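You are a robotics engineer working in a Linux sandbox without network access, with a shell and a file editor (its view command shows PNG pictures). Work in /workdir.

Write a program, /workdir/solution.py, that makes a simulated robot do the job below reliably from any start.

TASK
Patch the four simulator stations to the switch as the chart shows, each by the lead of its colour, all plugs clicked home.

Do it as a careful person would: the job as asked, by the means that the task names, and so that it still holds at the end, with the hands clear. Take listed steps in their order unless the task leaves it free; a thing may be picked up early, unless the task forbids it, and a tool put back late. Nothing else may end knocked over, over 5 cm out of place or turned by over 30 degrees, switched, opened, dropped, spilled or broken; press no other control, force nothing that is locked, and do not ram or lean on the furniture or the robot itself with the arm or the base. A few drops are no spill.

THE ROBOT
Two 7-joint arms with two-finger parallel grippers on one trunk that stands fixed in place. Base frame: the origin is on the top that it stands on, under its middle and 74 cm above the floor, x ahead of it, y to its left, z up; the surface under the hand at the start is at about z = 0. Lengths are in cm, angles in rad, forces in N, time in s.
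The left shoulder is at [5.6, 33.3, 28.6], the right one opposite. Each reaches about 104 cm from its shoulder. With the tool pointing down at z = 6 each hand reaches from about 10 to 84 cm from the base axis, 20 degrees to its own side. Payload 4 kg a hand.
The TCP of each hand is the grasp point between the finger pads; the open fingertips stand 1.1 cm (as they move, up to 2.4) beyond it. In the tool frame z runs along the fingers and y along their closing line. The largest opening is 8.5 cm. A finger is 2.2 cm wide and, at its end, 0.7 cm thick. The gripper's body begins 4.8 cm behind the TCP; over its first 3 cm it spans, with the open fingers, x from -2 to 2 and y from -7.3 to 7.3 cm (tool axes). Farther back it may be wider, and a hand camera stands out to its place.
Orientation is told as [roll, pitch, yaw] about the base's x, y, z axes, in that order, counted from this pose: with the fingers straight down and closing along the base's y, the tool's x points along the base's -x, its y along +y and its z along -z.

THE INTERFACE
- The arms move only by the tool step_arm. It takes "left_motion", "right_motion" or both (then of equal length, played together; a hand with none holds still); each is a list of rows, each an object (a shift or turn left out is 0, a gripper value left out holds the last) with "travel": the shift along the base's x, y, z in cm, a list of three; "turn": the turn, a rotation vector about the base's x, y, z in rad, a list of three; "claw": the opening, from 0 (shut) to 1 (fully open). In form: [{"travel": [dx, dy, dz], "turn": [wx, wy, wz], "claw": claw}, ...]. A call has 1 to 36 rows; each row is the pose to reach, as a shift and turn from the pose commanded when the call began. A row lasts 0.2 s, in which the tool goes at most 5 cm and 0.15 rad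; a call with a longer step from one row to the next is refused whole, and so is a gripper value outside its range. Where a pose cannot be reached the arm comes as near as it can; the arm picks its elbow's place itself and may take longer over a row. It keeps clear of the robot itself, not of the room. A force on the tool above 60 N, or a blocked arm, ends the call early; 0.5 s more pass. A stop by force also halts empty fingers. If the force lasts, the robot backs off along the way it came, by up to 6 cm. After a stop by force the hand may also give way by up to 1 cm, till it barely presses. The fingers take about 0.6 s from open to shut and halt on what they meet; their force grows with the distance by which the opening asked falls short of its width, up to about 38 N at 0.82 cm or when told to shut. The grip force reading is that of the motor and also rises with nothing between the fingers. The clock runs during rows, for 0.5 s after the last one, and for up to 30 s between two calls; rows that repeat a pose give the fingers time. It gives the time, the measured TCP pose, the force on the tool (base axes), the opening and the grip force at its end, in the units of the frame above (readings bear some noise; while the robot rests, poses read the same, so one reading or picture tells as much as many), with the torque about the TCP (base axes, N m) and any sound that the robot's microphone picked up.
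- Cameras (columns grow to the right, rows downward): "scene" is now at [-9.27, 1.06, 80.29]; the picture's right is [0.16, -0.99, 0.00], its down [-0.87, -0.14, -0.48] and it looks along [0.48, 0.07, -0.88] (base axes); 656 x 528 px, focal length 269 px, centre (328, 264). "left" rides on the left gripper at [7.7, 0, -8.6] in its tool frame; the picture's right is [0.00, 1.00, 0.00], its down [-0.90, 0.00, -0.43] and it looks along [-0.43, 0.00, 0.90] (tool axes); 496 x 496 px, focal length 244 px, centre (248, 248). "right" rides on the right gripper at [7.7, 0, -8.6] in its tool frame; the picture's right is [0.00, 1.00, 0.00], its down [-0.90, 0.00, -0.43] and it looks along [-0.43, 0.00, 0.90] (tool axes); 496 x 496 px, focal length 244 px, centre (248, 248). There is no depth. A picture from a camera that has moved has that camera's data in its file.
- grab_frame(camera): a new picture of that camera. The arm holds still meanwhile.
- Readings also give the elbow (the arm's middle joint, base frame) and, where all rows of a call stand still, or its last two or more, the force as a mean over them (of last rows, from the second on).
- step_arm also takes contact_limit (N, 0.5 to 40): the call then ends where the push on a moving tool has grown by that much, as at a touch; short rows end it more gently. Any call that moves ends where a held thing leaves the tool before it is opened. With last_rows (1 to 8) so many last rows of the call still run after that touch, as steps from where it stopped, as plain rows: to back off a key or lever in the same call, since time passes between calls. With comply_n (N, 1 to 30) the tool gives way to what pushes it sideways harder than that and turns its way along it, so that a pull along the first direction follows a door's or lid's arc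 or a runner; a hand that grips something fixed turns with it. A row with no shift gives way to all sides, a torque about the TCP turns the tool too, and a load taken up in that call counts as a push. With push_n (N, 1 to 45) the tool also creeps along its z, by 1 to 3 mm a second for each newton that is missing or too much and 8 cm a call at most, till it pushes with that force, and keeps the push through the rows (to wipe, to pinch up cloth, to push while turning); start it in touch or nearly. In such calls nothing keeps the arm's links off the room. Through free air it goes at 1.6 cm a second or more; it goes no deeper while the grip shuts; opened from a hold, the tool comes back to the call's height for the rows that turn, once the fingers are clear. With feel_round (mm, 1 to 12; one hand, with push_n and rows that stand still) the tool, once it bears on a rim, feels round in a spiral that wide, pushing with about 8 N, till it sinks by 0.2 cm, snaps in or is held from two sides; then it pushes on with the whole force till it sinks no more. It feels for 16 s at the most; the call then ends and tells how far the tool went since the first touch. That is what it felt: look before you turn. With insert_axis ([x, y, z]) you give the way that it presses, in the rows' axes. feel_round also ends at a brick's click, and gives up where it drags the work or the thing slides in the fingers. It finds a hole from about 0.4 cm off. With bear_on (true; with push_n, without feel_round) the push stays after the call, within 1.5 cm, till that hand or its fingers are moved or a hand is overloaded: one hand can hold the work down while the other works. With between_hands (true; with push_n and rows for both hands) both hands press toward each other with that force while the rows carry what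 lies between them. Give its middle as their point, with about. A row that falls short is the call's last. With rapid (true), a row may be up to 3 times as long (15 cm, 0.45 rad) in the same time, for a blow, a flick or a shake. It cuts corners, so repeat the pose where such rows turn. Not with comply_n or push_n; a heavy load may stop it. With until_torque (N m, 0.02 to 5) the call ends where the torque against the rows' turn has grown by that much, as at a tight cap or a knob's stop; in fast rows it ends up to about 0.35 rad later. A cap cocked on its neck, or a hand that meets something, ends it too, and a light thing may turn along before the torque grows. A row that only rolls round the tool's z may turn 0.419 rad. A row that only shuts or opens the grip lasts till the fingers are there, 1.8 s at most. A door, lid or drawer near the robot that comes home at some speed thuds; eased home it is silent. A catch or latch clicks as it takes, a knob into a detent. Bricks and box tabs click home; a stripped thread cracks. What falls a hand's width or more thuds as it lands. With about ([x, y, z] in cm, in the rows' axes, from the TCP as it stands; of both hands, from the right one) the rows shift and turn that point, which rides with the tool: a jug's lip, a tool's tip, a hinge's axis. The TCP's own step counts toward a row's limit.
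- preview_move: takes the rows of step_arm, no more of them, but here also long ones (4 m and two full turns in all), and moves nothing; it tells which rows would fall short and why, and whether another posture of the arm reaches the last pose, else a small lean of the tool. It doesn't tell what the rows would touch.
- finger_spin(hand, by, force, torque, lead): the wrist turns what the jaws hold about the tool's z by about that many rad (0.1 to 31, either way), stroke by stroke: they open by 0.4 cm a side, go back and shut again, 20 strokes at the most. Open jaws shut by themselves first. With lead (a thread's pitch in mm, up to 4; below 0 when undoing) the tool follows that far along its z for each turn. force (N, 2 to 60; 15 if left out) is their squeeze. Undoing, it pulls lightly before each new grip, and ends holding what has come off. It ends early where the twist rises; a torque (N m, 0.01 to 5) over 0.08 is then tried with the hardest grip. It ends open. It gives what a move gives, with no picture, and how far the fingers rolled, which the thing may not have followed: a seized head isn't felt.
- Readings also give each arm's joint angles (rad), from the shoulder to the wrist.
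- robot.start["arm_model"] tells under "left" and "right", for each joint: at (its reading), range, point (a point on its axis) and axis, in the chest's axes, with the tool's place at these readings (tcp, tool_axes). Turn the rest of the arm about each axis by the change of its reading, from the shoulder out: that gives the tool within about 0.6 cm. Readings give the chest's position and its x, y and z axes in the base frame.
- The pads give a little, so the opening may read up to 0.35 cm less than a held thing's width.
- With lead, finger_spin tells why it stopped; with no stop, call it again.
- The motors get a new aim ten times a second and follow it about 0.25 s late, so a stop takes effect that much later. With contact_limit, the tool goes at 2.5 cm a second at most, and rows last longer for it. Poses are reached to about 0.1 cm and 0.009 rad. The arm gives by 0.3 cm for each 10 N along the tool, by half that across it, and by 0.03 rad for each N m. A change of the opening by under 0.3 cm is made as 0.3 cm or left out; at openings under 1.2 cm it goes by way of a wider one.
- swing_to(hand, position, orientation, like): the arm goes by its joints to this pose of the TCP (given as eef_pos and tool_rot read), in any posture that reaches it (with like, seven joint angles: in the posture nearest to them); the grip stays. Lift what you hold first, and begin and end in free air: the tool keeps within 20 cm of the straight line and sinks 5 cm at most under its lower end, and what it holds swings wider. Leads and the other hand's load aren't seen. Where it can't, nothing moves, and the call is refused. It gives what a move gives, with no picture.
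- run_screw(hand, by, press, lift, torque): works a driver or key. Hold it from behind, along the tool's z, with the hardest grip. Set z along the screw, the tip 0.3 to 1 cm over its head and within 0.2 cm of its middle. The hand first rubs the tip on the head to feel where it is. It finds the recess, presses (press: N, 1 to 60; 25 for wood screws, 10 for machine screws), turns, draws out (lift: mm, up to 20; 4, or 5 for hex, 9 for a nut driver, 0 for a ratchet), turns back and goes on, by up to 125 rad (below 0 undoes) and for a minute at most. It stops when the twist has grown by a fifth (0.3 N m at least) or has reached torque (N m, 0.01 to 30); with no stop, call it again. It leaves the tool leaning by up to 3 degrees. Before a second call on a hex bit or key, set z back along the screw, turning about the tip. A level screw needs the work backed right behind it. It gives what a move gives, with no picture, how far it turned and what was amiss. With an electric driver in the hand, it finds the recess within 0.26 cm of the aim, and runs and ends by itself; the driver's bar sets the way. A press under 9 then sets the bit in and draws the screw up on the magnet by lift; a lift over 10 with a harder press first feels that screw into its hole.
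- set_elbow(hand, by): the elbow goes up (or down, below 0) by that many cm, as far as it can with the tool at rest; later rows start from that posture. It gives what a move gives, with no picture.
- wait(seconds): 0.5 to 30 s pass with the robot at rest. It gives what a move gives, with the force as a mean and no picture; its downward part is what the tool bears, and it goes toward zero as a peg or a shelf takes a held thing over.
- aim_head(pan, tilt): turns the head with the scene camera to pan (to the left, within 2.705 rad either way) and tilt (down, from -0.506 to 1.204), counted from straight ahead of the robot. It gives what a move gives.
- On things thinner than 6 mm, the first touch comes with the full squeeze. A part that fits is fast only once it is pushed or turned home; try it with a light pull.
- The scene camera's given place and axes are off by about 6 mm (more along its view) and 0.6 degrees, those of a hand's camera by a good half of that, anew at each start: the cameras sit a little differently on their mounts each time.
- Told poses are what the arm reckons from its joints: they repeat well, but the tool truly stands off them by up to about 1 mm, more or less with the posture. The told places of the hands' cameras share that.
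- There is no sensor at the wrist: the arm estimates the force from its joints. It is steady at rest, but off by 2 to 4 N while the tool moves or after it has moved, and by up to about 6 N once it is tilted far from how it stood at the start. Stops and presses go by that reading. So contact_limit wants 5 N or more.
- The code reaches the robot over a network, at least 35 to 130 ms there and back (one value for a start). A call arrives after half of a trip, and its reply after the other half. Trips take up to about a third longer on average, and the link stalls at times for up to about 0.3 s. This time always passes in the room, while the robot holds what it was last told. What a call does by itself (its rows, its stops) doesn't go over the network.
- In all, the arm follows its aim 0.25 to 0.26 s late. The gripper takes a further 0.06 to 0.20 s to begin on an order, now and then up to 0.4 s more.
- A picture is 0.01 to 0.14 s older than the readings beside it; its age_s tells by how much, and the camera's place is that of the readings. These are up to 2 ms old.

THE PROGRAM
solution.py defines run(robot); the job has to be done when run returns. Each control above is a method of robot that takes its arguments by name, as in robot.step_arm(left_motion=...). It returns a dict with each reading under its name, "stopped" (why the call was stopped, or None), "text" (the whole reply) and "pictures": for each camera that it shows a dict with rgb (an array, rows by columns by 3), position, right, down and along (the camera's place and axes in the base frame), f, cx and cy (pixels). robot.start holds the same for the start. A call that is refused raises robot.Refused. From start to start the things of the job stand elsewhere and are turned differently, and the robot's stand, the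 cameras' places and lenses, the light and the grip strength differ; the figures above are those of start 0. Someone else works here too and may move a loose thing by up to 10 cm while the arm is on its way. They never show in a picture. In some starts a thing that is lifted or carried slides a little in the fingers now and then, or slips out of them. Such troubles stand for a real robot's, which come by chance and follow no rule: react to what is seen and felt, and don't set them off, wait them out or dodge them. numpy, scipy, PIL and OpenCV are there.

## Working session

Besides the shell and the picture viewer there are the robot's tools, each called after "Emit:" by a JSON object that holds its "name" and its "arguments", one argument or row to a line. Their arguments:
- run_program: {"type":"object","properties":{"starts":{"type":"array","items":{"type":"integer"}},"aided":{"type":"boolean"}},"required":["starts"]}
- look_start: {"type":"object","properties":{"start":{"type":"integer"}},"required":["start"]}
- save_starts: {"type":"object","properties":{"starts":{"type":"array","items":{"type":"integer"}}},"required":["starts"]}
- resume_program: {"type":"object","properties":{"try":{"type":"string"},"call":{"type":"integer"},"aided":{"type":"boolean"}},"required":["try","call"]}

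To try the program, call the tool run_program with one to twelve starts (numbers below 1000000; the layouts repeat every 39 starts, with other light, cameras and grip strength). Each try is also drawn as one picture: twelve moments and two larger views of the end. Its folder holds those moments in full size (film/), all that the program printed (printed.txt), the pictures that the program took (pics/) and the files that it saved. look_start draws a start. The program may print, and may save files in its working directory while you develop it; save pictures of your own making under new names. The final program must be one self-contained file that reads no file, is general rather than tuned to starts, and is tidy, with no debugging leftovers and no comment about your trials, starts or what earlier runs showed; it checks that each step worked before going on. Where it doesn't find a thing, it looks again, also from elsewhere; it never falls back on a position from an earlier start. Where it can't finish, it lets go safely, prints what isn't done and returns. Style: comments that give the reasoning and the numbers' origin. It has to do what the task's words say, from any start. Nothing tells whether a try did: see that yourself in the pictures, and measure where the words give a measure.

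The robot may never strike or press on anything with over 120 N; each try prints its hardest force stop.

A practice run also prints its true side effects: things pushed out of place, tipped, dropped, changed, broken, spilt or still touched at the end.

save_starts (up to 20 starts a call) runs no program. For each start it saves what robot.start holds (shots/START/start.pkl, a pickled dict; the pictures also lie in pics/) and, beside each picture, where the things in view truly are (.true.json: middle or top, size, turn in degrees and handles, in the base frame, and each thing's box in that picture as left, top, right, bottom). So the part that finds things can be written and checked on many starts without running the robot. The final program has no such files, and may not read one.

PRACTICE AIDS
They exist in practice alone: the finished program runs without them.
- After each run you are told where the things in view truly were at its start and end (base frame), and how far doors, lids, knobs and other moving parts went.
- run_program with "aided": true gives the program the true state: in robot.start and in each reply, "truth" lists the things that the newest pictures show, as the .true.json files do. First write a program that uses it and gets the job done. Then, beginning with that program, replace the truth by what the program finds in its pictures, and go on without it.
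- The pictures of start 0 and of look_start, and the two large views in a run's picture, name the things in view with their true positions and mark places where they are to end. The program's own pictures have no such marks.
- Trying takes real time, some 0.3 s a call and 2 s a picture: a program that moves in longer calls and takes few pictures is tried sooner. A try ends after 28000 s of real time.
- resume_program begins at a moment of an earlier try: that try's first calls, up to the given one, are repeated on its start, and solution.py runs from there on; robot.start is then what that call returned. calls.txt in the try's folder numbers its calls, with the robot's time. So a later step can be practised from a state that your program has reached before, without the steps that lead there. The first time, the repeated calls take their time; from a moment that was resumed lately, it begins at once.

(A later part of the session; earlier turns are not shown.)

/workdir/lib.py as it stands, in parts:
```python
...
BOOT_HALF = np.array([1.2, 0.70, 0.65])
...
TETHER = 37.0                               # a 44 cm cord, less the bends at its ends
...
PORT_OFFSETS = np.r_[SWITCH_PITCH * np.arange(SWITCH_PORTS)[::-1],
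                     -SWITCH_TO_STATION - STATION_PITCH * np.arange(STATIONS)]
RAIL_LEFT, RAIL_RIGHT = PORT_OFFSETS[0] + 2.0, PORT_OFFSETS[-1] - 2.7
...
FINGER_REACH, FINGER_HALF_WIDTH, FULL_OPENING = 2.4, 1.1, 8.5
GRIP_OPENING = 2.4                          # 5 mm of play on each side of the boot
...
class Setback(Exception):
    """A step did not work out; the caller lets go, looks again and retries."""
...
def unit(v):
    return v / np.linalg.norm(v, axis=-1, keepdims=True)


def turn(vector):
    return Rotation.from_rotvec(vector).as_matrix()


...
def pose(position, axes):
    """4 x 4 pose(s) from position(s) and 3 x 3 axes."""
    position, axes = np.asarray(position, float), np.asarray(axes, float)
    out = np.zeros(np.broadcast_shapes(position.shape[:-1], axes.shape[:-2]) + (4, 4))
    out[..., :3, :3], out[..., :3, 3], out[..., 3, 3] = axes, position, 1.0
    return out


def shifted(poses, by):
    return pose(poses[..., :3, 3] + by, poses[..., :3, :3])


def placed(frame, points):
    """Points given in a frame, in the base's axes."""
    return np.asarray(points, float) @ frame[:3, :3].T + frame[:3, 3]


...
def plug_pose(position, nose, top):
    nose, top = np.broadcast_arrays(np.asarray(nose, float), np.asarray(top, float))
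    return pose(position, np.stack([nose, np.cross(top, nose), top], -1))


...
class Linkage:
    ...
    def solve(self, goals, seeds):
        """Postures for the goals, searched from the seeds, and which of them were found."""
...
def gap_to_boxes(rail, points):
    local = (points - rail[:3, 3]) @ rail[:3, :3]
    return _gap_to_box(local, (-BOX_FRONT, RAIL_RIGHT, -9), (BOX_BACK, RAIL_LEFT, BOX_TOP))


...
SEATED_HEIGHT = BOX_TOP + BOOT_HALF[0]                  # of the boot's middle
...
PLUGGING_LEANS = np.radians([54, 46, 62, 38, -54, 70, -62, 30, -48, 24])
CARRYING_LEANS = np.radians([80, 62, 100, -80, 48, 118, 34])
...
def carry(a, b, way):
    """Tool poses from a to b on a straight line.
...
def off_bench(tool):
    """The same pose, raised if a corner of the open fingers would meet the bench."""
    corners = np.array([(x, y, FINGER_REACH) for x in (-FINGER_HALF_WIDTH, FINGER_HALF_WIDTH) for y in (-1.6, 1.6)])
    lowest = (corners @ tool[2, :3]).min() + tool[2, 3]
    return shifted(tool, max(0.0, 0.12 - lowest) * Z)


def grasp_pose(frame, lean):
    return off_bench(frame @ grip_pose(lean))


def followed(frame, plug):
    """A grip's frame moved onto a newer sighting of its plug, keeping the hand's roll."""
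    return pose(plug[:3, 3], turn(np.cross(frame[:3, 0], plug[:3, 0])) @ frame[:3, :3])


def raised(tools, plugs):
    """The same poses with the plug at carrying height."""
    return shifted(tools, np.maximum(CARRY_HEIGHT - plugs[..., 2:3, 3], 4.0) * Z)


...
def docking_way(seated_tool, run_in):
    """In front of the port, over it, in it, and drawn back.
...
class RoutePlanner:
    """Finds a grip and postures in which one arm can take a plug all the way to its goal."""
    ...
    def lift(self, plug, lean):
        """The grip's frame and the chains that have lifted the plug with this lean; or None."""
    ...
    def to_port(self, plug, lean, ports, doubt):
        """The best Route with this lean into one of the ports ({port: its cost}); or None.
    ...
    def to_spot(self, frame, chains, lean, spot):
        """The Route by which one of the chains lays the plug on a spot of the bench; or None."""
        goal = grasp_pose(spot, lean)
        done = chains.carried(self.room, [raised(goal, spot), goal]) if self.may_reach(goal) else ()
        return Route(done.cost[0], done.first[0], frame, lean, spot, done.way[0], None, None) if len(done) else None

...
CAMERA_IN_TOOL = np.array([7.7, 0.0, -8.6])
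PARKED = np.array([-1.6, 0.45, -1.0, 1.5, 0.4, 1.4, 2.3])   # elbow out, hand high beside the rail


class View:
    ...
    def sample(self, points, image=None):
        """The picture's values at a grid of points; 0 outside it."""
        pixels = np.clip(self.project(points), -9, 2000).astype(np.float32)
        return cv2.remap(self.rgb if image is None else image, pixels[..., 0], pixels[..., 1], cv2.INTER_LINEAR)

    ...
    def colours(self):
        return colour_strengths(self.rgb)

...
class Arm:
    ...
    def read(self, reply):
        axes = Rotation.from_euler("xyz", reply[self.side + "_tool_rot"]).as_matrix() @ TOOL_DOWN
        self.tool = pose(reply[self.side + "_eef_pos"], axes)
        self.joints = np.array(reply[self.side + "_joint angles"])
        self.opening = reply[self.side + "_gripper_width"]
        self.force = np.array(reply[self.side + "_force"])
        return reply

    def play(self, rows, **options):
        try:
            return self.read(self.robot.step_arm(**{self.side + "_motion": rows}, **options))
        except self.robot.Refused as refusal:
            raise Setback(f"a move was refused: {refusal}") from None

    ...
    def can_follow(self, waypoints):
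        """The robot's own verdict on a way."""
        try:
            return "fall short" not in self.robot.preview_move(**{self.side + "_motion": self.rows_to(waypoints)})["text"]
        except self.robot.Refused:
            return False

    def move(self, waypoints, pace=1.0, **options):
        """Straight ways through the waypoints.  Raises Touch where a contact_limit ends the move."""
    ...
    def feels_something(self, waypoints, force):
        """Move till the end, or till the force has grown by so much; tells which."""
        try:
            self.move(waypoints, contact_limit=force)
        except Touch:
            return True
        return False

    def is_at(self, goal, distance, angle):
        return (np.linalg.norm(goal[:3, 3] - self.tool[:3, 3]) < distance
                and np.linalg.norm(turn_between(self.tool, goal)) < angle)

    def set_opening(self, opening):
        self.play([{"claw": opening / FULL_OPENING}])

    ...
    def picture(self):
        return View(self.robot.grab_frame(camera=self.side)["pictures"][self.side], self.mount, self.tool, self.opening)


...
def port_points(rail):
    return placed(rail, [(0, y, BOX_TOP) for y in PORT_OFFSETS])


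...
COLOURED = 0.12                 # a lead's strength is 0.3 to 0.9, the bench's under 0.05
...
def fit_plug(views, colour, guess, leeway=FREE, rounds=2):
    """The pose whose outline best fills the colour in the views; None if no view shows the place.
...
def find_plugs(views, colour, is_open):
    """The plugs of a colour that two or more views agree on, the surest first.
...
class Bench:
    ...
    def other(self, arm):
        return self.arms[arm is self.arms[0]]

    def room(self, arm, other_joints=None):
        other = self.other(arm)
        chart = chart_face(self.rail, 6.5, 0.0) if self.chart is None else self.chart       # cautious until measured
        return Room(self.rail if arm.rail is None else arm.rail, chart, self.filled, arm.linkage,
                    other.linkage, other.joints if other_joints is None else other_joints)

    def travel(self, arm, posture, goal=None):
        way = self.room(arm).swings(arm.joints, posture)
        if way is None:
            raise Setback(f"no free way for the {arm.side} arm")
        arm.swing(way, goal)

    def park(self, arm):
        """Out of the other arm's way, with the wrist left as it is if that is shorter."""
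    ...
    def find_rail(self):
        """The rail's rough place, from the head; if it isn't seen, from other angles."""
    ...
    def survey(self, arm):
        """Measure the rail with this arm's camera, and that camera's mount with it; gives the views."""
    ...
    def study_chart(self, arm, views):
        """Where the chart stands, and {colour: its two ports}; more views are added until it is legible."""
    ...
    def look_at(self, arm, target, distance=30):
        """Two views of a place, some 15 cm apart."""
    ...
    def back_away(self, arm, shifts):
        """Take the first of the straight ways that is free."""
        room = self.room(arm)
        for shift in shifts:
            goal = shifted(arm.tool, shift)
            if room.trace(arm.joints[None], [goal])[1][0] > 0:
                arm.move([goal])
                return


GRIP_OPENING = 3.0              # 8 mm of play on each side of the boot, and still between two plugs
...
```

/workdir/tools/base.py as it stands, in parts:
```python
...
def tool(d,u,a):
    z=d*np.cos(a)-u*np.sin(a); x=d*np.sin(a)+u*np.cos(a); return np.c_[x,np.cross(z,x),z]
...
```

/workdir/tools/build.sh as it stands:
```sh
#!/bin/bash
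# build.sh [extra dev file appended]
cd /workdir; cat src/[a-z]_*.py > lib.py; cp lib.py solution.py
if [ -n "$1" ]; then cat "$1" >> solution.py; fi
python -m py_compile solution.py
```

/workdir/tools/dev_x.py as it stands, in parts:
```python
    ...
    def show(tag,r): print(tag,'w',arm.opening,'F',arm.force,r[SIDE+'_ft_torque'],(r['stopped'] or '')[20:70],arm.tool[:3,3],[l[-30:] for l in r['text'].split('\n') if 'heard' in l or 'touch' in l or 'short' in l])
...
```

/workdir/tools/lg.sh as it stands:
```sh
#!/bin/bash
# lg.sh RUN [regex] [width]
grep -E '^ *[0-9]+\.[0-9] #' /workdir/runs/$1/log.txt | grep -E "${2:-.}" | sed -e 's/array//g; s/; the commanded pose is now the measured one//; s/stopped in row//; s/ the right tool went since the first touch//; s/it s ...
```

View /workdir/start0/pics/000_right.png

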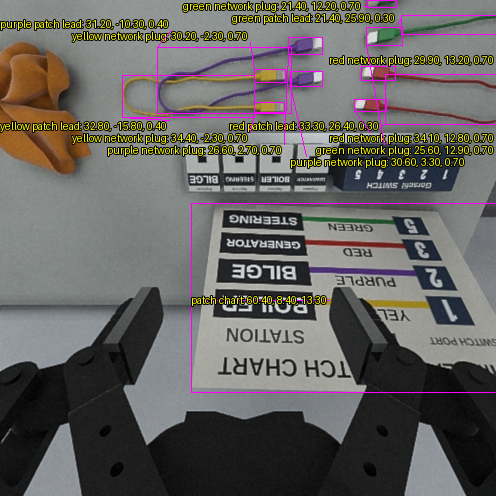

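```bash
cd /workdir; ls runs/013_start1 runs/013_start1/film | head -40; tools/lg.sh 013_start1 . 200 | head -120
```

```text
runs/013_start1:
calls.txt
film
film.png
joints.pkl
log.txt
pics
printed.txt
solution.py
views.pkl

runs/013_start1/film:
00_0s.png
01_37s.png
02_63s.png
03_104s.png
04_135s.png
05_205s.png
06_262s.png
07_360s.png
08_446s.png
09_620s.png
10_729s.png
11_841s.png
 16.6 #10 v3 survey right [41.73 21.06]
 22.0 #14 v5 study_chart {'green': (4, 7), 'red': (2, 5), 'yellow': (0, 6), 'purple': (1, 8)}
 25.9 #18 v7 look_for red ['[29.92 25.52 1.06] nose[ 0.14 -0.99 0.02] roll2', '[33.93 24.65 0.71] nose[ 0.18 -0.98 -0. ] roll90'] T[(([30.1, 24.8, 0.7]), -173, 90, 1.3), (([34. , 23.9, 0.7]), -171, 90
 25.9 #18 v7 ranked_routes 12: left port 2 lean 46 roll -0.00 cost 2.2 [ 0. -1.] swivel -0.2
 60.7 #29 v10 survey left [41.72 21.06]
 65.6 #33 v12 look_for red ['[29.99 25.56 0.65] nose[ 0.13 -0.99 -0. ] roll-0', '[33.96 24.65 0.65] nose[ 0.17 -0.99 0. ] roll-0'] T[(([30.1, 24.8, 0.7]), -173, 90, 1.3), (([34. , 23.9, 0.7]), -171, 9
 65.6 #33 v12 ranked_routes 6: left port 5 lean 24 roll -0.00 cost 3.4 [-1. 0.] swivel -1.7
 70.0 #36 v13 look_again [29.99 25.52 0.66] nose[ 0.13 -0.99 0. ] roll-0 mis 0.13
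 71.9 #38 v14 look_again [30. 25.48 0.67] nose[ 0.13 -0.99 0. ] roll-0 mis 0.13
 75.2 #40 v14 close_on w 1.41 tip[ 0.38 -0. 0.68] lean24.2
 76.8 #42 v15 check_hold tip[ 0.38 -0.03 0.69] lean24.1 mis 0.08 at [30.15 24.8 9.13] T[(([30.1, 24.8, 9.1]), -173, 90, 9.8)]
 81.9 #44 v16 check_hold tip[ 0.42 -0.04 0.69] lean24.1 mis 0.15 at [37.66 13.93 8.43] T[(([37.7, 13.9, 8.4]), 90, 1, 10.2)]
 87.7 #46 v16 step_arm FEEL 5 (left hand): sank ['the left tool went since the first touch: [-0.17, -0.02, -0.95]', 'heard: snap'] [([0.2, 0.4, 0.8])]
 93.0 #50 v16 push_home DONE red 5 seat[-1. 0.]
 96.5 #54 v18 look_for red ['[33.77 19.72 0.65] nose[-0.71 -0.7 -0. ] roll0'] T[(([41.7, 13.8, 6.8]), 91, 1, 8.6), (([33.2, 19.3, 0.7]), 134, 90, 1.3)] (2.2s)
 96.5 #54 v18 ranked_routes none
 96.5 #54 v18 route_to_spot 1: left port None lean 62 roll 0.20 cost 2.2 [19.72 16.88 0.65] nose[-0.92 -0.38 0. ] roll0 swivel -0.3 (2.1s)
 103.7 #57 v19 look_again [33.75 19.72 0.66] nose[-0.71 -0.7 -0. ] roll0 mis 0.12
 105.7 #59 v20 look_again [33.75 19.72 0.65] nose[-0.71 -0.7 -0. ] roll0 mis 0.12
 109.0 #61 v20 close_on w 1.47 tip[-0.08 -0. 0.41] lean61.9
 110.6 #63 v21 check_hold tip[-0.12 0.02 0.41] lean62.0 mis 0.07 at [33.26 19.17 9.07] T[(([33.2, 19.2, 9.1]), 132, 90, 9.8)]
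 122.7 #71 v23 look_for red ['[20.73 16.84 0.66] nose[-0.98 -0.2 -0. ] roll-0'] T[(([41.7, 13.8, 6.8]), 91, 1, 8.6), (([20. , 16.7, 0.7]), 102, 90, 1.3)]
 122.7 #71 v23 ranked_routes 2: right port 2 lean 38 roll -0.00 cost 2.3 [-1. -0.] swivel -0.2
 138.8 #79 v25 look_for red ['[20.76 16.88 0.97] nose[-0.94 -0.21 -0.26] roll-0'] T[(([41.7, 13.8, 6.8]), 91, 1, 8.6), (([20. , 16.7, 0.7]), 102, 90, 1.3)] (1.1s)
 138.8 #79 v25 ranked_routes 4: right port 2 lean 30 roll -0.00 cost -0.3 [-1. -0.] swivel -0.2
 144.4 #82 v26 look_again [20.77 16.9 0.9 ] nose[-0.94 -0.21 -0.26] roll1 mis 0.10
 146.1 #84 v27 look_again [20.75 16.88 0.87] nose[-0.94 -0.21 -0.25] roll0 mis 0.08
 149.1 #86 v27 close_on w 1.41 tip[ 0.26 -0. 0.63] lean30.0
 150.7 #88 v28 check_hold tip[0.24 0.02 0.64] lean29.9 mis 0.09 at [20.08 16.78 8.94] T[(([20. , 16.8, 8.9]), 102, 90, 9.6)]
 154.2 #90 v29 check_hold tip[0.3 0.02 0.64] lean29.9 mis 0.13 at [37.7 27.87 8.45] T[(([37.6, 27.9, 8.4]), 90, 15, 10.4)]
 171.9 #92 v29 step_arm FEEL None ['the right tool went since the first touch: [-0.85, 0.17, -0.12]'] [([ -1.5, -11.4, 7.8])]
 173.3 #93 v29 SETBACK in push_home : the red plug did not click home mis 0.13
 185.4 #101 v31 look_for red ['[22.92 16.13 1.66] nose[-0.81 0.42 -0.42] roll-1'] T[(([41.7, 13.8, 6.8]), 91, 1, 8.6), (([22.3, 16.4, 1.2]), 165, 70, 2.5)]
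 185.4 #101 v31 ranked_routes 4: right port 2 lean 30 roll -0.01 cost -0.4 [-1. -0.] swivel 0.5
 189.2 #104 v32 look_again [22.92 16.16 1.63] nose[-0.82 0.42 -0.4 ] roll1 mis 0.11
 190.9 #106 v33 look_again [22.93 16.17 1.44] nose[-0.83 0.42 -0.35] roll-1 mis 0.13
 194.0 #108 v33 close_on w 1.31 tip[ 0.33 -0. 0.6 ] lean30.2
 195.6 #110 v34 check_hold tip[0.27 0.01 0.61] lean30.2 mis 0.08 at [22.33 16.43 8.87] T[(([22.3, 16.4, 8.9]), 153, 70, 10.2)]
 204.8 #113 v35 check_hold tip[ 0.38 -0.05 0.61] lean30.2 mis 0.10 at [37.75 27.85 8.59] T[(([37.7, 27.8, 8.6]), -89, 1, 10.4)]
 210.2 #115 v35 step_arm FEEL 5 (right hand): sank ['the right tool went since the first touch: [0.02, -0.15, -1.2]', 'heard: snap'] [([2.8, 2.2, 2.2])]
 215.4 #119 v35 push_home DONE red 2 seat[ 0. -1.]
 229.9 #125 v37 look_for green ['[21.47 29.86 0.65] nose[-0.79 -0.62 -0. ] roll-0', '[33.59 24.24 0.66] nose[-0.76 -0.66 -0. ] roll0'] T[(([21. , 29.4, 0.7]), 129, 90, 1.3), (([33.1, 23.8, 0.7]), 130,
 229.9 #125 v37 ranked_routes 11: left port 7 lean 38 roll -0.00 cost -0.5 [-1. 0.] swivel -0.7
 251.1 #134 v39 look_for green ['[21.53 29.84 0.66] nose[-0.79 -0.62 -0. ] roll-0', '[33.64 24.23 0.66] nose[-0.76 -0.65 -0. ] roll0'] T[(([21. , 29.4, 0.7]), 129, 90, 1.3), (([33.1, 23.8, 0.7]), 130,
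 251.1 #134 v39 ranked_routes 11: left port 7 lean 38 roll -0.00 cost 0.1 [-1. 0.] swivel -0.7
 258.2 #138 v40 look_again [21.52 29.82 0.67] nose[-0.78 -0.62 0. ] roll-0 mis 0.11
 260.2 #140 v41 look_again [21.54 29.81 0.71] nose[-0.78 -0.62 -0. ] roll90 mis 0.11
 263.3 #142 v41 close_on w 1.41 tip[ 0.11 -0. 0.53] lean38.3
 264.9 #144 v42 check_hold tip[0.08 0.01 0.54] lean38.3 mis 0.09 at [20.99 29.36 9.11] T[(([21. , 29.4, 9.1]), 128, 90, 9.7)]
 269.8 #146 v43 SETBACK in check_hold : the green plug has slipped mis 0.30
 284.2 #154 v45 look_for green ['[21.64 29.67 0.66] nose[-0.92 -0.39 -0. ] roll0', '[33.32 23.92 0.65] nose[-0.84 -0.54 -0. ] roll0'] T[(([21. , 29.4, 0.7]), 113, 86, 1.5), (([32.7, 23.6, 0.7]), 123, 
 284.2 #154 v45 ranked_routes 11: left port 7 lean 38 roll 0.00 cost -0.8 [-1. 0.] swivel -0.4
 289.5 #157 v46 look_again [21.64 29.66 0.66] nose[-0.92 -0.39 -0. ] roll0 mis 0.14
 291.5 #159 v47 look_again [21.63 29.65 0.66] nose[-0.92 -0.39 -0. ] roll0 mis 0.14
 294.9 #161 v47 close_on w 1.41 tip[ 0.18 -0. 0.51] lean37.9
 296.4 #163 v48 check_hold tip[0.16 0.02 0.51] lean37.9 mis 0.09 at [21.07 29.44 9.17] T[(([21.1, 29.4, 9.2]), 113, 87, 9.9)]
 301.2 #165 v49 SETBACK in check_hold : the green plug has slipped mis 0.30
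 317.1 #174 v51 look_for green ['[21.64 29.61 0.72] nose[-0.95 -0.32 -0. ] roll90', '[33.13 23.98 0.66] nose[-0.86 -0.52 -0. ] roll0'] T[(([21. , 29.4, 0.7]), 108, 86, 1.5), (([32.5, 23.7, 0.7]), 122,
 317.1 #174 v51 ranked_routes 11: left port 4 lean 46 roll -0.00 cost 0.6 [-0. -1.] swivel 1.2
 322.4 #178 v52 look_again [21.64 29.61 0.72] nose[-0.95 -0.32 -0. ] roll90 mis 0.11
 324.6 #180 v53 look_again [21.63 29.6 0.73] nose[-0.95 -0.32 -0. ] roll90 mis 0.11
 327.7 #182 v53 close_on w 1.41 tip[ 0.04 -0. 0.48] lean45.8
 329.3 #184 v54 check_hold tip[0.02 0.06 0.48] lean45.8 mis 0.08 at [21.01 29.5 9.09] T[(([21. , 29.5, 9.1]), 109, 86, 9.8)]
 333.4 #186 v55 SETBACK in check_hold : the green plug has slipped mis 0.32
 347.3 #194 v57 look_for green ['[21.58 29.64 0.66] nose[-0.96 -0.27 -0. ] roll0', '[32.97 24.19 0.65] nose[-0.87 -0.49 -0. ] roll0'] T[(([20.9, 29.4, 0.7]), 106, 86, 1.5), (([32.3, 23.9, 0.7]), 121, 
 347.3 #194 v57 ranked_routes 8: left port 7 lean 38 roll 0.00 cost -0.8 [-1. 0.] swivel -0.3
 352.8 #197 v58 look_again [21.58 29.63 0.65] nose[-0.96 -0.27 -0. ] roll0 mis 0.13
 354.8 #199 v59 look_again [21.58 29.64 0.65] nose[-0.96 -0.27 -0. ] roll0 mis 0.13
 358.1 #201 v59 close_on w 1.41 tip[ 0.12 -0. 0.59] lean38.3
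 359.7 #203 v60 check_hold tip[0.1 0. 0.59] lean38.3 mis 0.08 at [20.9 29.45 9.09] T[(([20.9, 29.5, 9.1]), 105, 86, 9.9)]
 363.6 #205 v61 check_hold tip[0.12 0.03 0.6 ] lean38.3 mis 0.30 at [37.71 2.57 8.42] T[(([37.7, 2.6, 8.4]), 90, 4, 10.3)]
 369.1 #207 v61 step_arm FEEL 5 (left hand): sank ['the left tool went since the first touch: [-0.18, 0.0, -0.61]'] [([ 0.8, 1.3, -0.9])]
 370.5 #208 v61 SETBACK in push_home : the green plug did not click home mis 0.30
 386.8 #217 v63 look_for green ['[21.66 29.56 0.73] nose[-0.98 -0.18 -0. ] roll90', '[32.79 23.96 0.67] nose[-0.87 -0.49 -0. ] roll0'] T[(([21. , 29.4, 0.7]), 100, 86, 1.5), (([32.2, 23.6, 0.7]), 121,
 386.8 #217 v63 ranked_routes 13: left port 4 lean 46 roll 0.00 cost 0.7 [-0. -1.] swivel 1.4
 392.7 #221 v64 look_again [21.66 29.55 0.73] nose[-0.98 -0.17 -0. ] roll90 mis 0.12
 394.8 #223 v65 look_again [21.66 29.55 0.73] nose[-0.99 -0.17 -0. ] roll90 mis 0.12
 398.2 #225 v65 close_on w 1.41 tip[ 0.05 -0. 0.35] lean46.0
 399.8 #227 v66 check_hold tip[0.01 0.04 0.35] lean46.0 mis 0.09 at [21.06 29.49 9.15] T[(([21. , 29.4, 9.1]), 100, 86, 9.9)]
 404.6 #229 v67 SETBACK in check_hold : the green plug has slipped mis 0.33
 417.9 #237 v69 look_for green ['[20.93 28.67 0.65] nose[-1. -0.02 -0. ] roll0', '[32.99 23.78 0.66] nose[-0.87 -0.5 -0. ] roll0'] T[(([20.3, 28.6, 0.7]), 91, 86, 1.5), (([32.3, 23.5, 0.8]), 123, 81, 
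 417.9 #237 v69 ranked_routes 17: left port 7 lean 38 roll 0.00 cost -0.9 [-1. 0.] swivel -0.0
 423.8 #240 v70 look_again [20.94 28.68 0.66] nose[-1. -0.02 -0. ] roll0 mis 0.12
 426.0 #242 v71 look_again [20.95 28.68 0.65] nose[-1. -0.02 -0. ] roll0 mis 0.12
 429.3 #244 v71 close_on w 1.41 tip[ 0.13 -0. 0.46] lean38.3
 430.9 #246 v72 check_hold tip[0.05 0.03 0.47] lean38.3 mis 0.10 at [20.28 28.68 9.16] T[(([20.3, 28.7, 9.2]), 92, 86, 10.0)]
 435.0 #248 v73 SETBACK in check_hold : the green plug has slipped mis 0.32
 451.0 #257 v75 look_for green ['[20.66 28.43 0.66] nose[-1. 0.01 -0. ] roll-0', '[32.75 23.8 0.67] nose[-0.89 -0.46 -0. ] roll0'] T[(([20. , 28.4, 0.7]), 89, 86, 1.5), (([32.1, 23.5, 0.7]), 119, 82, 
 451.0 #257 v75 ranked_routes 16: left port 7 lean 38 roll -0.00 cost -1.1 [-1. 0.] swivel 0.0
 456.0 #260 v76 look_again [20.66 28.42 0.66] nose[-1. 0.02 -0. ] roll-0 mis 0.11
 458.1 #262 v77 look_again [20.67 28.42 0.65] nose[-1. 0.02 -0. ] roll-0 mis 0.11
 461.4 #264 v77 close_on w 1.41 tip[ 0.19 -0. 0.54] lean37.9
 463.0 #266 v78 check_hold tip[0.11 0.02 0.54] lean37.9 mis 0.07 at [19.99 28.44 9.16] T[(([20. , 28.4, 9.2]), 90, 86, 10.0)]
 467.1 #268 v79 SETBACK in check_hold : the green plug has slipped mis 0.31
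 479.5 #276 v81 look_for yellow ['[29.49 15.96 0.65] nose[ 0. 1. -0.] roll-0', '[33.75 15.8 0.65] nose[ 0.02 1. -0. ] roll0'] T[(([29.4, 16.6, 0.7]), 0, 90, 1.3), (([33.7, 16.5, 0.7]), 0, 90, 1.3)] (1
 479.5 #276 v81 ranked_routes 28: right port 6 lean 54 roll -0.00 cost -0.1 [-1. -0.] swivel 1.6 (2.7s)
 500.4 #285 v83 look_for yellow ['[29.47 15.96 0.65] nose[ 0. 1. -0.] roll-0', '[33.74 15.84 0.65] nose[ 0.02 1. -0. ] roll-0'] T[(([29.4, 16.6, 0.7]), 0, 90, 1.3), (([33.7, 16.5, 0.7]), 0, 90, 1.3)] 
 500.4 #285 v83 ranked_routes 28: right port 6 lean 54 roll -0.00 cost -0.9 [-1. -0.] swivel 1.6 (2.7s)
 509.1 #289 v84 look_again [33.78 15.85 0.62] nose[0.01 1. 0. ] roll0 mis 0.12
 511.1 #291 v85 look_again [33.8 15.85 0.62] nose[0. 1. 0.] roll0 mis 0.14
 514.4 #293 v85 close_on w 1.41 tip[ 0.08 -0. 0.28] lean53.8
 516.0 #295 v86 check_hold tip[0.05 0.06 0.28] lean53.8 mis 0.09 at [33.9 16.48 9.1 ] T[(([33.8, 16.4, 9.2]), -1, 90, 9.8)]
 521.1 #297 v87 check_hold tip[0.13 0.04 0.28] lean53.9 mis 0.11 at [37.72 8.31 8.52] T[(([37.7, 8.3, 8.5]), 90, 1, 10.4)]
 526.7 #299 v87 step_arm FEEL 5 (right hand): sank ['the right tool went since the first touch: [-0.25, 0.06, -1.32]', 'heard: snap'] [([1. , 1.3, 1. ])]
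 532.1 #303 v87 push_home DONE yellow 6 seat[-1. -0.]
 536.5 #307 v89 look_for yellow ['[28.65 15.77 0.71] nose[-0.41 0.91 -0. ] roll90'] T[(([28.3, 16.4, 0.7]), 31, 90, 1.4), (([41.6, 8.2, 6.8]), 90, 2, 8.7)] (1.5s)
 536.5 #307 v89 ranked_routes 11: right port 0 lean 46 roll -0.00 cost 1.1 [ 0. -1.] swivel -3.6
 542.0 #310 v90 look_again [28.7 15.82 0.63] nose[-0.41 0.91 0. ] roll0 mis 0.13
 544.1 #312 v91 look_again [28.69 15.83 0.63] nose[-0.42 0.91 0. ] roll0 mis 0.14
 547.4 #314 v91 close_on w 1.28 tip[ 0.04 -0. 0.42] lean46.2
 549.0 #316 v92 check_hold tip[0.03 0.03 0.42] lean46.2 mis 0.08 at [28.39 16.46 9.12] T[(([28.4, 16.4, 9.2]), -48, 90, 9.9)]
 557.6 #319 v93 check_hold tip[ 0.1 -0.02 0.43] lean46.2 mis 0.13 at [37.74 34.66 8.47] T[(([37.7, 34.6, 8.4]), -89, 1, 10.3)]
 563.0 #321 v93 step_arm FEEL 5 (right hand): sank ['the right tool went since the first touch: [-0.03, -0.09, -0.54]'] [([ 2. , -0.1, 3.3])]
 564.4 #322 v93 SETBACK in push_home : the yellow plug did not click home mis 0.13
 581.5 #331 v95 look_for yellow ['[28.51 15.9 0.71] nose[ 0.3 0.96 -0. ] roll90'] T[(([28.7, 16.5, 0.7]), -17, 90, 1.4), (([41.7, 8.2, 6.8]), 90, 2, 8.6)]
 581.5 #331 v95 ranked_routes 10: right port 0 lean 46 roll 0.00 cost 2.1 [ 0. -1.] swivel -2.8
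 589.1 #335 v96 look_again [28.57 15.94 0.65] nose[ 0.29 0.96 -0. ] roll-0 mis 0.13
 591.1 #337 v97 look_again [28.6 15.97 0.64] nose[ 0.29 0.96 -0. ] roll0 mis 0.15
 594.3 #339 v97 close_on w 1.31 tip[ 0.04 -0. 0.44] lean45.9
 595.9 #341 v98 check_hold tip[0.04 0. 0.45] lean45.9 mis 0.12 at [28.86 16.57 9.18] T[(([28.8, 16.5, 9.2]), 19, 90, 9.9)]
```

```bash
cd /workdir; cat > src/i_job.py <<'EOF'


# Leeways for fit_plug: the bench fixes a lying plug's height, roll and pitch; the fingers fix nearly all.
ON_BENCH = np.array([2.0, 2.0, 0.05, 0.02, 0.01, 1.0])
IN_HAND = np.array([0.3, 0.05, 0.03, 0.02, 0.01, 0.03])
QUARTER_ROLL = pose([0, 0, 0], turn(np.pi / 2 * X))
SNAG_FORCE = 15                 # well over the force reading's drift, and harmless to a cord

Choice = namedtuple("Choice", "cost arm plug route")


class Patcher(Bench):
    """The job: one plug after the other from the bench into its port."""

    def __init__(self, robot):
        super().__init__(robot)
        self.patches = {}           # colour: its two ports
        self.last_seen = {}         # colour: where its loose plugs were
        self.felt = None            # a loose plug's pose with its wide side as the fingers have felt it
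        self.attempts = []          # (arm, lean) of the grips tried since the last progress
        self.held = None            # the held plug's frame in the tool's
        self.arm = self.arms[0]

    def able_arms(self):
        return [arm for arm in (self.arm, self.other(self.arm)) if arm.rail is not None]

    def open_ports(self, colour):
        return [port for port in self.patches[colour] if port not in self.filled]

    # ---- finding a lead's plugs

    def is_seated(self, plug):
        middles = port_points(self.rail)[list(self.filled)] + BOOT_HALF[0] * Z
        return (np.linalg.norm(middles - plug[:3, 3], axis=1) < 1.2).any()

    def look_for(self, colour):
        """The lead's loose plugs and the views that show them; first where they were, then all round."""
        targets = [placed(self.rail, place) for place in
                   ((-10, -4, 0), (-8, -20, 0), (-8, 14, 0), (3, -14, 3), (3, 6, 3), (-20, -4, 0))]
        if colour in self.last_seen:
            targets.insert(0, self.last_seen[colour])
        for target in targets:
            for self.arm in self.able_arms():
                views = self.look_at(self.arm, target)
                if len(views) > 1:
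                    break
            plugs = [fit.pose for fit in find_plugs(views, colour, self.is_open) if not self.is_seated(fit.pose)]
            if plugs:
                plugs = [self.settled(colour, plug, views) for plug in plugs[:len(self.open_ports(colour))]]
                self.last_seen[colour] = np.mean([plug[:3, 3] for plug in plugs], 0)
                return plugs, views
        raise Setback(f"no loose {colour} plug was found")

    def was_felt(self, plug):
        return (self.felt is not None and np.linalg.norm(self.felt[:3, 3] - plug[:3, 3]) < 1.5
                and self.felt[:3, 0] @ plug[:3, 0] > 0.85)

    def settled(self, colour, plug, views):
        """A plug that is nearly flat on the bench is flat on it, on its wide or on its narrow face."""
        nose = unit(plug[:3, 0] * [1, 1, 0] + 1e-9)
        flat = [(plug_pose([*plug[:2, 3], BOOT_HALF[2]], nose, Z), ON_BENCH),
                (plug_pose([*plug[:2, 3], BOOT_HALF[1]], nose, np.cross(nose, Z)), ON_BENCH[[0, 2, 1, 3, 5, 4]])]
        if self.was_felt(plug):
            flat = [flat[int(abs(self.felt[2, 1]) > abs(self.felt[2, 2]))]]
        if plug[2, 3] < 1.3 and abs(plug[2, 0]) < 0.4:
            free = fit_plug(views, colour, plug, rounds=1)
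            fits = [fit for guess, leeway in flat for fit in [fit_plug(views, colour, guess, leeway)] if fit]
            # The free fit always matches a little better, as it also fits the pictures' faults.
            if free and fits and min(fit.misfit for fit in fits) < free.misfit + 0.04:
                return min(fits, key=lambda fit: fit.misfit).pose
        return plug

    def look_again(self, colour, plug, views):
        """A new picture joins the views; the plug must still be where they have it."""
        views.append(self.arm.picture())
        fit = fit_plug(views, colour, plug)
        if fit is None or fit.misfit > 0.35 or np.linalg.norm(fit.pose[:3, 3] - plug[:3, 3]) > 1.5:
            raise Setback(f"the {colour} plug is not where it was")
        return self.settled(colour, fit.pose, views)

    # ---- choosing what to do with them

    def planner(self, arm):
        return RoutePlanner(self.room(arm, PARKED), arm.joints)

    def port_costs(self, colour, plug):
        """The nearer port comes first: that way the lead's other end is dragged least."""
        ports = self.open_ports(colour)
        far = np.linalg.norm(port_points(self.rail)[ports] - plug[:3, 3], axis=1)
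        return dict(zip(ports, 0.15 * (far - far.min())))

    def way_to_port(self, colour, plugs, leans=PLUGGING_LEANS, limit=np.inf):
        """The best Choice that takes one of the plugs into a port; or None."""
        depths = [(self.rail[:3, 3] - plug[:3, 3]) @ self.rail[:3, 0] for plug in plugs]
        # A plug close before the boxes goes first, or its own cord would drag it against them.
        options = [(2.5 * (arm is not self.arm) + 6 * (min(depths) < min(depth, 9.5)) + 0.3 * rank
                    + 2.5 * self.attempts.count((arm, lean)), arm, plug, lean)
                   for arm in self.able_arms() for plug, depth in zip(plugs, depths) for rank, lean in enumerate(leans)]
        best = None
        for cost, arm, plug, lean in sorted(options, key=lambda option: option[0]):
            if cost + 2.5 > (best.cost if best else limit):         # no route costs much less than 2.5
                break
            doubt = 0.0 if self.was_felt(plug) else 2.0
            route = self.planner(arm).to_port(plug, lean, self.port_costs(colour, plug), doubt)
            if route and cost + route.cost < (best.cost if best else limit):
                best = Choice(cost + route.cost, arm, plug, route)
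        return best

    def free_spots(self, colour, plug, plugs, views):
        """Places and directions to lay a plug down in, the best first.

        A bent cord flings a released plug round, so it should trail straight behind it.
        """
        places = [placed(self.rail, [x, y, BOOT_HALF[2]]) for x in np.arange(-8, -30, -3.5)
                  for y in np.arange(RAIL_RIGHT - 2, RAIL_LEFT + 1, 3.5)]
        places = np.array([place for place in places
                           if place[0] > 12 and all(np.linalg.norm(place - other[:3, 3]) > 4 for other in plugs)])
        angles = np.arange(16) * np.pi / 8
        spots = plug_pose(places[:, None], np.c_[np.cos(angles), np.sin(angles), 0 * angles], Z).reshape(-1, 4, 4)
        outline = np.array([(x, y, -0.4) for x in np.arange(-3, 3.1, 0.75) for y in np.arange(-2.25, 2.3, 0.75)])
        points = outline @ np.swapaxes(spots[:, :3, :3], 1, 2) + spots[:, None, :3, 3]
        # A cord on the bench shows at the same place in all views; one in the air doesn't.
        bare, seen = False, False
        for view in views:
            others = np.max([image for name, image in view.colours.items() if name != colour], 0) > COLOURED
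            sees = view.sample(points, view.unhidden) > 0
            bare |= sees & (view.sample(points, cv2.dilate(np.uint8(others), np.ones((7, 7)))) == 0)
            seen |= sees
        pull = (spots[:, :3, 3] - (plug[:3, 3] - 10 * plug[:3, 0]))[:, :2]
        bend = np.arccos(np.clip((unit(pull) * spots[:, :2, 0]).sum(1), -1, 1))
        shift = np.linalg.norm(spots[:, :2, 3] - plug[:2, 3], axis=1)
        costs = (6.0 * (seen & ~bare).any(1) + 2.0 * (~seen).mean(1) + 5 * bend + 0.15 * shift
                 + 0.5 * np.maximum(10 - np.linalg.norm(pull, axis=1), 0))
        usable = gap_to_boxes(self.rail, points).min(1) > 2.5                       # off the rail's base plate
        for port in set(self.patches[colour]) & set(self.filled):
            anchor = port_points(self.rail)[port]
            usable &= np.linalg.norm(spots[:, :3, 3] - 4 * spots[:, :3, 0] - anchor, axis=1) < TETHER - 7
        return spots[usable][np.argsort(costs[usable])]

    def way_to_spot(self, colour, plugs, views):
        """A Choice that lays a plug where it can be taken to its port from; or None."""
        for arm, plug in product(self.able_arms(), plugs):
            planner = self.planner(arm)
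            leans = sorted(CARRYING_LEANS, key=lambda lean: self.attempts.count((arm, lean)))
            lifts = list(islice(((lean, *lift) for lean in leans for lift in [planner.lift(plug, lean)] if lift), 3))
            routes = (next(filter(None, (planner.to_spot(frame, chains, lean, spot) for lean, frame, chains in lifts)), None)
                      for spot in self.free_spots(colour, plug, plugs, views)[:80 if lifts else 0])
            for route in islice(filter(None, routes), 20):
                lying = route.goal @ np.linalg.inv(route.frame) @ plug
                if self.way_to_port(colour, [lying], PLUGGING_LEANS[:3], 12):
                    return Choice(route.cost, arm, plug, route)
        return None

    # ---- handling a plug

    def can_carry(self, grasp, route):
        """The robot's own verdict on the way from the grasp to the route's goal."""
        above, goal = raised(grasp, route.frame), grasp_pose(route.goal, route.lean)
        ending = [raised(goal, route.goal), goal] if route.port is None else list(docking_way(goal, route.run_in))
        return self.arm.can_follow([grasp, above] + carry(above, ending[0], route.way) + ending[1:])

    def grip(self, colour, plug, route, views):
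        """Come down over the plug, looking twice on the way, and close on it; gives the grip's frame."""
        arm, grasp = self.arm, grasp_pose(route.frame, route.lean)
        self.travel(arm, route.posture, raised(grasp, route.frame))
        if not self.can_carry(grasp, route):
            raise Setback(f"the {arm.side} arm can't follow the route for the {colour} plug")
        plug = self.look_again(colour, plug, views)
        arm.move([shifted(grasp_pose(followed(route.frame, plug), route.lean), 2.2 * Z)], contact_limit=SNAG_FORCE)
        frame = followed(route.frame, self.look_again(colour, plug, views))
        grasp = grasp_pose(frame, route.lean)
        if arm.feels_something([shifted(grasp, 1.5 * Z), grasp], 10):
            raise Setback(f"the fingers met something over the {colour} plug")
        arm.set_opening(0.0)
        if arm.opening < 0.9:
            raise Setback(f"the fingers missed the {colour} boot")
        # The fingers have centred the plug and turned it parallel to them.
        held = np.linalg.inv(arm.tool) @ frame
        nose = unit(held[:3, 0] * [1, 0, 1])
        self.held = plug_pose(held[:3, 3] * [1, 0, 1], nose, np.cross(nose, Y * np.sign(held[1, 1])))
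        arm.trail = [arm.tool]
        return arm.tool @ self.held

    def check_hold(self, colour):
        """See the plug in the fingers, and follow it if it has slid a little."""
        arm = self.arm
        fit = arm.opening > 1.0 and fit_plug([arm.picture()], colour, arm.tool @ self.held, IN_HAND)
        if not fit or fit.misfit > 0.35:
            raise Setback(f"the {colour} plug has slipped")
        self.held = np.linalg.inv(arm.tool) @ fit.pose

    def lay_down(self, colour, frame, route):
        arm, goal = self.arm, off_bench(route.goal @ np.linalg.inv(self.held))
        above = raised(arm.tool, frame)
        arm.move([above] + carry(above, raised(goal, route.goal), route.way), contact_limit=SNAG_FORCE)
        if arm.opening < 0.9:
            raise Setback(f"the {colour} plug has slipped")
        arm.feels_something([goal], 8)
        self.held, self.last_seen[colour] = None, route.goal[:3, 3]
        self.let_go()

    def onward_route(self, colour, frame, route):
        """The opening tells across which side the plug is held; the route is planned anew for that."""
        arm = self.arm
        if not 2 * BOOT_HALF[2] - 0.12 < arm.opening < 2 * BOOT_HALF[1] + 0.07:
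            raise Setback(f"the fingers closed to {arm.opening:.2f} cm, not squarely on the {colour} boot")
        wide_grip = arm.opening > BOOT_HALF[1] + BOOT_HALF[2]
        self.felt = frame if wide_grip else frame @ QUARTER_ROLL
        for port in sorted(self.open_ports(colour), key=lambda port: port != route.port):
            onward = self.planner(arm).onward(arm.tool, frame, route.lean, port, wide_grip)
            if onward and self.can_carry(arm.tool, onward):
                self.felt = None
                return onward
        raise Setback(f"as it is held, the {colour} plug can't reach a port")

    def push_home(self, colour, route):
        """Feel for the port, wider each time, and push till the latch clicks."""
        arm = self.arm
        for spiral, force in ((4, 32), (7, 38), (7, 38)):       # the latch takes at a little over 20 N
            self.check_hold(colour)
            front, over, seated, _ = docking_way(route.goal @ np.linalg.inv(self.held), route.run_in)
            arm.move([over], contact_limit=SNAG_FORCE)
            reply = arm.play([{"travel": [0, 0, 0]}] * 5, push_n=force, feel_round=spiral, insert_axis=[0, 0, -1])
            if "snap" in reply["text"].split("heard")[-1] and arm.is_at(seated, 0.9, 0.3):
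                return
            arm.move([shifted(arm.tool, (over[2, 3] - arm.tool[2, 3]) * Z), front], contact_limit=SNAG_FORCE)
        raise Setback(f"the {colour} plug did not click home")

    def plug_in(self, colour, frame, route):
        arm, route = self.arm, self.onward_route(colour, frame, route)
        arm.move([raised(arm.tool, frame)], contact_limit=SNAG_FORCE)
        self.check_hold(colour)
        front = docking_way(route.goal @ np.linalg.inv(self.held), route.run_in)[0]
        arm.move(carry(arm.tool, front, route.way), contact_limit=SNAG_FORCE)
        self.push_home(colour, route)
        self.filled[route.port], self.held, self.attempts = colour, None, []
        arm.set_opening(GRIP_OPENING)
        arm.move([shifted(arm.tool, -4.5 * arm.tool[:3, 2])], contact_limit=SNAG_FORCE)
        self.back_away(arm, [-5 * X + 8 * Z, -8 * X + 6 * Z, 8 * Z, -6 * X, 4 * Z])

    def let_go(self):
        """Take a held plug back the way it came, open, and rise."""
        arm, held, self.held = self.arm, self.held, None
        try:
            if held is not None and arm.opening > 0.9 and len(arm.trail) > 1:
                start, *rest = arm.trail
                way_back = [tool for tool in rest[::-1] if tool[2, 3] > start[2, 3] + 1.2]
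                if not arm.feels_something(way_back + [shifted(start, 1.2 * Z)], SNAG_FORCE + 5):
                    arm.feels_something([start], 8)
        except Setback as setback:
            print(setback)
        try:
            arm.set_opening(GRIP_OPENING)
            if arm.tool[2, 3] < 14:
                self.back_away(arm, [8 * Z, -7 * arm.tool[:3, 2], -6 * X + 3 * Z, 4 * Z, 2 * Z])
        except Setback as setback:
            print(setback)

    # ---- the whole job

    def advance(self, colour):
        """One step nearer: a plug goes into a port, or to a better place, or the other arm takes over."""
        plugs, views = self.look_for(colour)
        # After two grips in vain, the next two are to lay the plug somewhere else.
        choice = len(self.attempts) % 4 < 2 and self.way_to_port(colour, plugs)
        choice = choice or self.way_to_spot(colour, plugs, views) or self.way_to_port(colour, plugs)
        if choice is None:
            raise Setback(f"neither arm can take the {colour} plug")
        _, arm, plug, route = choice
        if arm is not self.arm:
            self.arm = arm
            return
        self.attempts.append((arm, route.lean))
        frame = self.grip(colour, plug, route, views)
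        if route.port is None:
            self.lay_down(colour, frame, route)
            self.attempts = []
        else:
            self.plug_in(colour, frame, route)

    def measure(self):
        """Each arm measures the ports while they are still open; the first that can also reads the chart."""
        self.find_rail()
        for arm in self.arms:
            arm.set_opening(GRIP_OPENING)
        middle = port_points(self.rail).mean(0)
        for arm in sorted(self.arms, key=lambda arm: np.linalg.norm(arm.linkage.points[1] - middle)):
            try:
                views, self.arm = self.survey(arm), arm
                self.patches = self.patches or self.study_chart(arm, views)
            except Setback as setback:
                print(setback)
        if not self.patches:
            raise Setback("the chart has not been read")

    def patch_all(self):
        self.measure()
        # Station by station; a lead that gives trouble waits till the others are out of its way.
        for colour in sorted(self.patches, key=lambda name: self.patches[name][1]) * 2:
            self.attempts, self.felt = [], None
            for _ in range(10):
                if self.open_ports(colour):
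                    try:
                        self.advance(colour)
                    except Setback as setback:
                        print(setback)
                        self.let_go()

    def stand_clear(self):
        for arm in (self.arm, self.other(self.arm)):
            try:
                self.park(arm)
            except Setback as setback:
                print(setback)


def run(robot):
    patcher = Patcher(robot)
    try:
        patcher.patch_all()
    except Setback as setback:
        print(f"Not done: no lead is patched, as {setback}.")
    if patcher.rail is not None:
        patcher.stand_clear()
    for colour in patcher.patches:
        if patcher.open_ports(colour):
            print(f"Not done: {len(patcher.open_ports(colour))} of the {colour} lead's plugs are not in their ports.")
EOF
cat > tools/dev_log.py <<'EOF'

# ---- development logging
import pickle, time, traceback, functools, builtins
_run = run
def run(robot):
    np.set_printoptions(precision=2, suppress=True, linewidth=220)
    LOG, TXT, JL, ST = [], [], [], dict(clock=0, truth=None, n=0)
    def say(*a): TXT.append('%6.1f #%d v%d ' % (ST['clock'], ST['n'], len(LOG)) + ' '.join(str(x) for x in a))
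    G = globals()
    G['print'] = lambda *a: (say('PRINT', *a) if not hasattr(a[0], 'told') else None)
    class Spy:
        Refused = robot.Refused; start = robot.start
        def __getattr__(self, name):
            def call(**k):
                ST['n'] += 1
                r = getattr(robot, name)(**k)
                ST['clock'] = r.get('clock', ST['clock'])
                if r.get('truth') and r.get('pictures'): ST['truth'] = r['truth']
                heard = [l for l in r['text'].split('\n') if 'heard' in l or 'first touch' in l]
                if r.get('stopped') or heard:
                    sides = [s for s in ('left', 'right') if s + '_motion' in k]
                    say('   ', name, {a: b for a, b in k.items() if 'motion' not in a and a not in ('position','orientation','like')}, r.get('stopped'), heard, ['F%s at%s w%.2f' % (np.array(r[s + '_force']), np.array(r[s + '_eef_pos']), r[s + '_gripper_width']) for s in sides])
                    if 'feel_round' in k and ST.get('P') and ST['P'].held is not None:
                        P = ST['P']; P.arm.read(r); say('    SEAT est', np.linalg.solve(P.arm.rail, P.arm.tool @ P.held)[:3, 3] - [0, PORT_OFFSETS[ST['port']], SEATED_HEIGHT])
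                ST['text'] = r['text']; JL.append((ST['n'], name, {s: r.get(s + '_joint angles') for s in ('left', 'right')}))
                if name == 'preview_move' and 'short' in r['text']: say('PREVIEW', r['text'][:260])
                return r
            return call
    def truths(colour):
        return [(np.array(t['centre']), round(t['yaw']), t['tilt'], t['foot_top_z'][1]) for t in ST['truth'] or [] if t['name'] == colour + ' network plug']
    def near(c, p): return sorted(truths(c), key=lambda t: np.linalg.norm(t[0] - p))[:1]
    def ps(P): return '%s nose%s roll%.0f' % (P[:3, 3], P[:3, 0], np.degrees(np.arctan2(P[2, 1], P[2, 2])))
    def hs(H): 
        G = np.linalg.inv(H); return 'tip%s lean%.1f' % (G[:3, 3] + FINGER_REACH * G[:3, 2], np.degrees(np.arctan2(-G[2, 2], G[0, 2])))
    def wrap(owner, name, show, before=None):
        if not isinstance(owner, dict) and not hasattr(owner, name): return
        f = getattr(owner, name) if not isinstance(owner, dict) else owner[name]
        def g(*a, **k):
            t = time.process_time()
            if before: before(*a)
            try: r = f(*a, **k)
            except Setback as e:
                if not hasattr(e, 'told'): say('SETBACK in', name, ':', e, [l for l in ST['text'].split('\n') if 'short' in l] if 'short' in str(e) else '', mis()); e.told = 1
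                raise
            m = show(r, *a) if show else None
            if m: say(name, m, '(%.1fs)' % (time.process_time() - t))
            return r
        if isinstance(owner, dict): owner[name] = g
        else: setattr(owner, name, g)
    wrap(Arm, 'picture', lambda v, arm: LOG.append((arm.side, v, [t for t in ST['truth'] or [] if 'plug' in t['name']])))
    wrap(G, 'fit_plug', lambda r, *a: ST.update(fit=r))
    def mis(): return 'mis %.2f' % ST['fit'].misfit if ST.get('fit') else 'nofit'
    def cs(C):
        if not C: return 'none'
        r = C.route
        return '%s plug%s port %s lean %.0f roll %.2f cost %.1f %s way%s' % (C.arm.side, C.plug[:2, 3].round(), r.port, np.degrees(r.lean), r.frame[2, 1], C.cost, ps(r.goal) if r.port is None else r.goal[:2, 2].round(), r.way)
    wrap(Patcher, '__init__', lambda r, s, *a: ST.update(P=s))
    wrap(Patcher, 'survey', lambda r, s, arm: '%s %s' % (arm.side, arm.rail[:2, 3]))
    wrap(Patcher, 'study_chart', lambda r, *a: str(r))
    wrap(Patcher, 'look_for', lambda r, s, c, *a: '%s %s %s T%s' % (c, s.arm.side, [ps(p) for p in r[0]], [t for t in truths(c) if not 6.5 < t[0][2] < 6.95]))
    wrap(Patcher, 'way_to_port', lambda r, *a: cs(r) if len(a) == 3 else None); wrap(Patcher, 'way_to_spot', lambda r, *a: cs(r))
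    wrap(Patcher, 'look_again', lambda r, s, c, *a: setattr(LOG[-1][1], 'note', ('near', c, r)) or ps(r) + ' ' + mis())
    wrap(Patcher, 'grip', lambda r, s, c, *a: 'w %.2f %s' % (s.arm.opening, hs(s.held)))
    wrap(Patcher, 'onward_route', lambda r, *a: 'port %d seat%s run %s way%s' % (r.port, r.goal[:2, 2].round(), r.run_in, r.way))
    wrap(Patcher, 'check_hold', lambda r, s, c, *a: setattr(LOG[-1][1], 'note', ('held', c, s.arm.tool @ s.held)) or '%s %s at %s T%s' % (hs(s.held), mis(), placed(s.arm.tool @ s.held, [.65, 0, 0]), near(c, s.arm.tool[:3, 3])))
    wrap(Patcher, 'push_home', lambda r, s, c, R: 'DONE %s %d' % (c, R.port), lambda s, c, R: ST.update(port=R.port))
    wrap(Patcher, 'lay_down', lambda r, *a: 'laid')
    for name in G.get('EXTRA_WRAPS', []): wrap(Patcher, name, lambda r, *a: 'ok ' + str(r)[:150])
    for name in ('advance', 'let_go', 'plug_in'): wrap(Patcher, name, None)
    try: _run(Spy())
    except Exception: say('CRASH', traceback.format_exc()); builtins.print(TXT[-1][-600:])
    finally:
        P = ST.get('P')
        say('END filled', sorted(P.filled) if P else None, 'setbacks', sum('SETBACK' in l for l in TXT)); builtins.print(TXT[-1])
        pickle.dump(JL, open('joints.pkl', 'wb'))
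        open('log.txt', 'w').write('\n'.join(TXT) + '\n')
        pickle.dump([(s, dict(rgb=v.rgb, told=v.told, camera=v.camera, focal=v.focal, centre=v.centre, tool=v.tool, opening=v.opening, truth=t, note=getattr(v, 'note', None))) for s, v, t in LOG], open('views.pkl', 'wb'))
EOF
python - <<'EOF'
import re
p='/workdir/src/h_bench.py'
s=open(p).read()
s=s.replace("""                arm.move([goal])
                return""","""                arm.move([goal], contact_limit=SNAG_FORCE)
                return""")
open(p,'w').write(s)
p='/workdir/src/i_job.py'
s=open(p).read()
s=s.replace("SNAG_FORCE = 15                 # well over the force reading's drift, and harmless to a cord\n","")
open(p,'w').write(s)
p='/workdir/src/d_arm.py'
s=open(p).read()
s=s.replace("hand high beside the rail\n","hand high beside the rail\nSNAG_FORCE = 15                 # well over the force reading's drift, and harmless to a cord\n")
open(p,'w').write(s)
EOF
tools/build.sh tools/dev_log.py; python -m pyflakes lib.py 2>/dev/null | head; cat tools/vw.py; df -h /workdir | tail -1; du -sh runs; nproc; free -g
```

```text
import sys,pickle,glob; sys.path.insert(0,'/workdir'); sys.path.insert(0,'/workdir/tools')
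from lib import *
from mont import mont
np.set_printoptions(precision=2,suppress=True,linewidth=200)
def views(run):
    out=[]
    for s,d in pickle.load(open(f'/workdir/runs/{run}/views.pkl','rb')):
        v=View.__new__(View); v.__dict__.update(d); v.side=s; out.append(v)
    return out
def bgr(v): return v.rgb[:,:,::-1].copy()
def edge(im,mask,col=(0,255,0)):
    c,_=cv2.findContours(mask.astype(np.uint8),cv2.RETR_LIST,cv2.CHAIN_APPROX_NONE); cv2.drawContours(im,c,-1,col,1); return im
def calibrated(run,s,idx):
    st=pickle.load(open(f'/workdir/shots/{s%39}/start.pkl','rb'))
    rail=glimpse_rail(View(st['pictures']['scene'])); V=views(run); vs=[V[i] for i in idx]
    for v in vs: v.camera=v.told
    m,r=calibrate(vs[:3],align_rail(vs[0],rail))
    for v in vs: v.camera=v.told@m
    return st,r,vs
/dev/vda        252G  2.3G   79G   3% /
788M	runs
2
               total        used        free      shared  buff/cache   available
Mem:               3           0           3           0           0           3
Swap:              0           0           0
```

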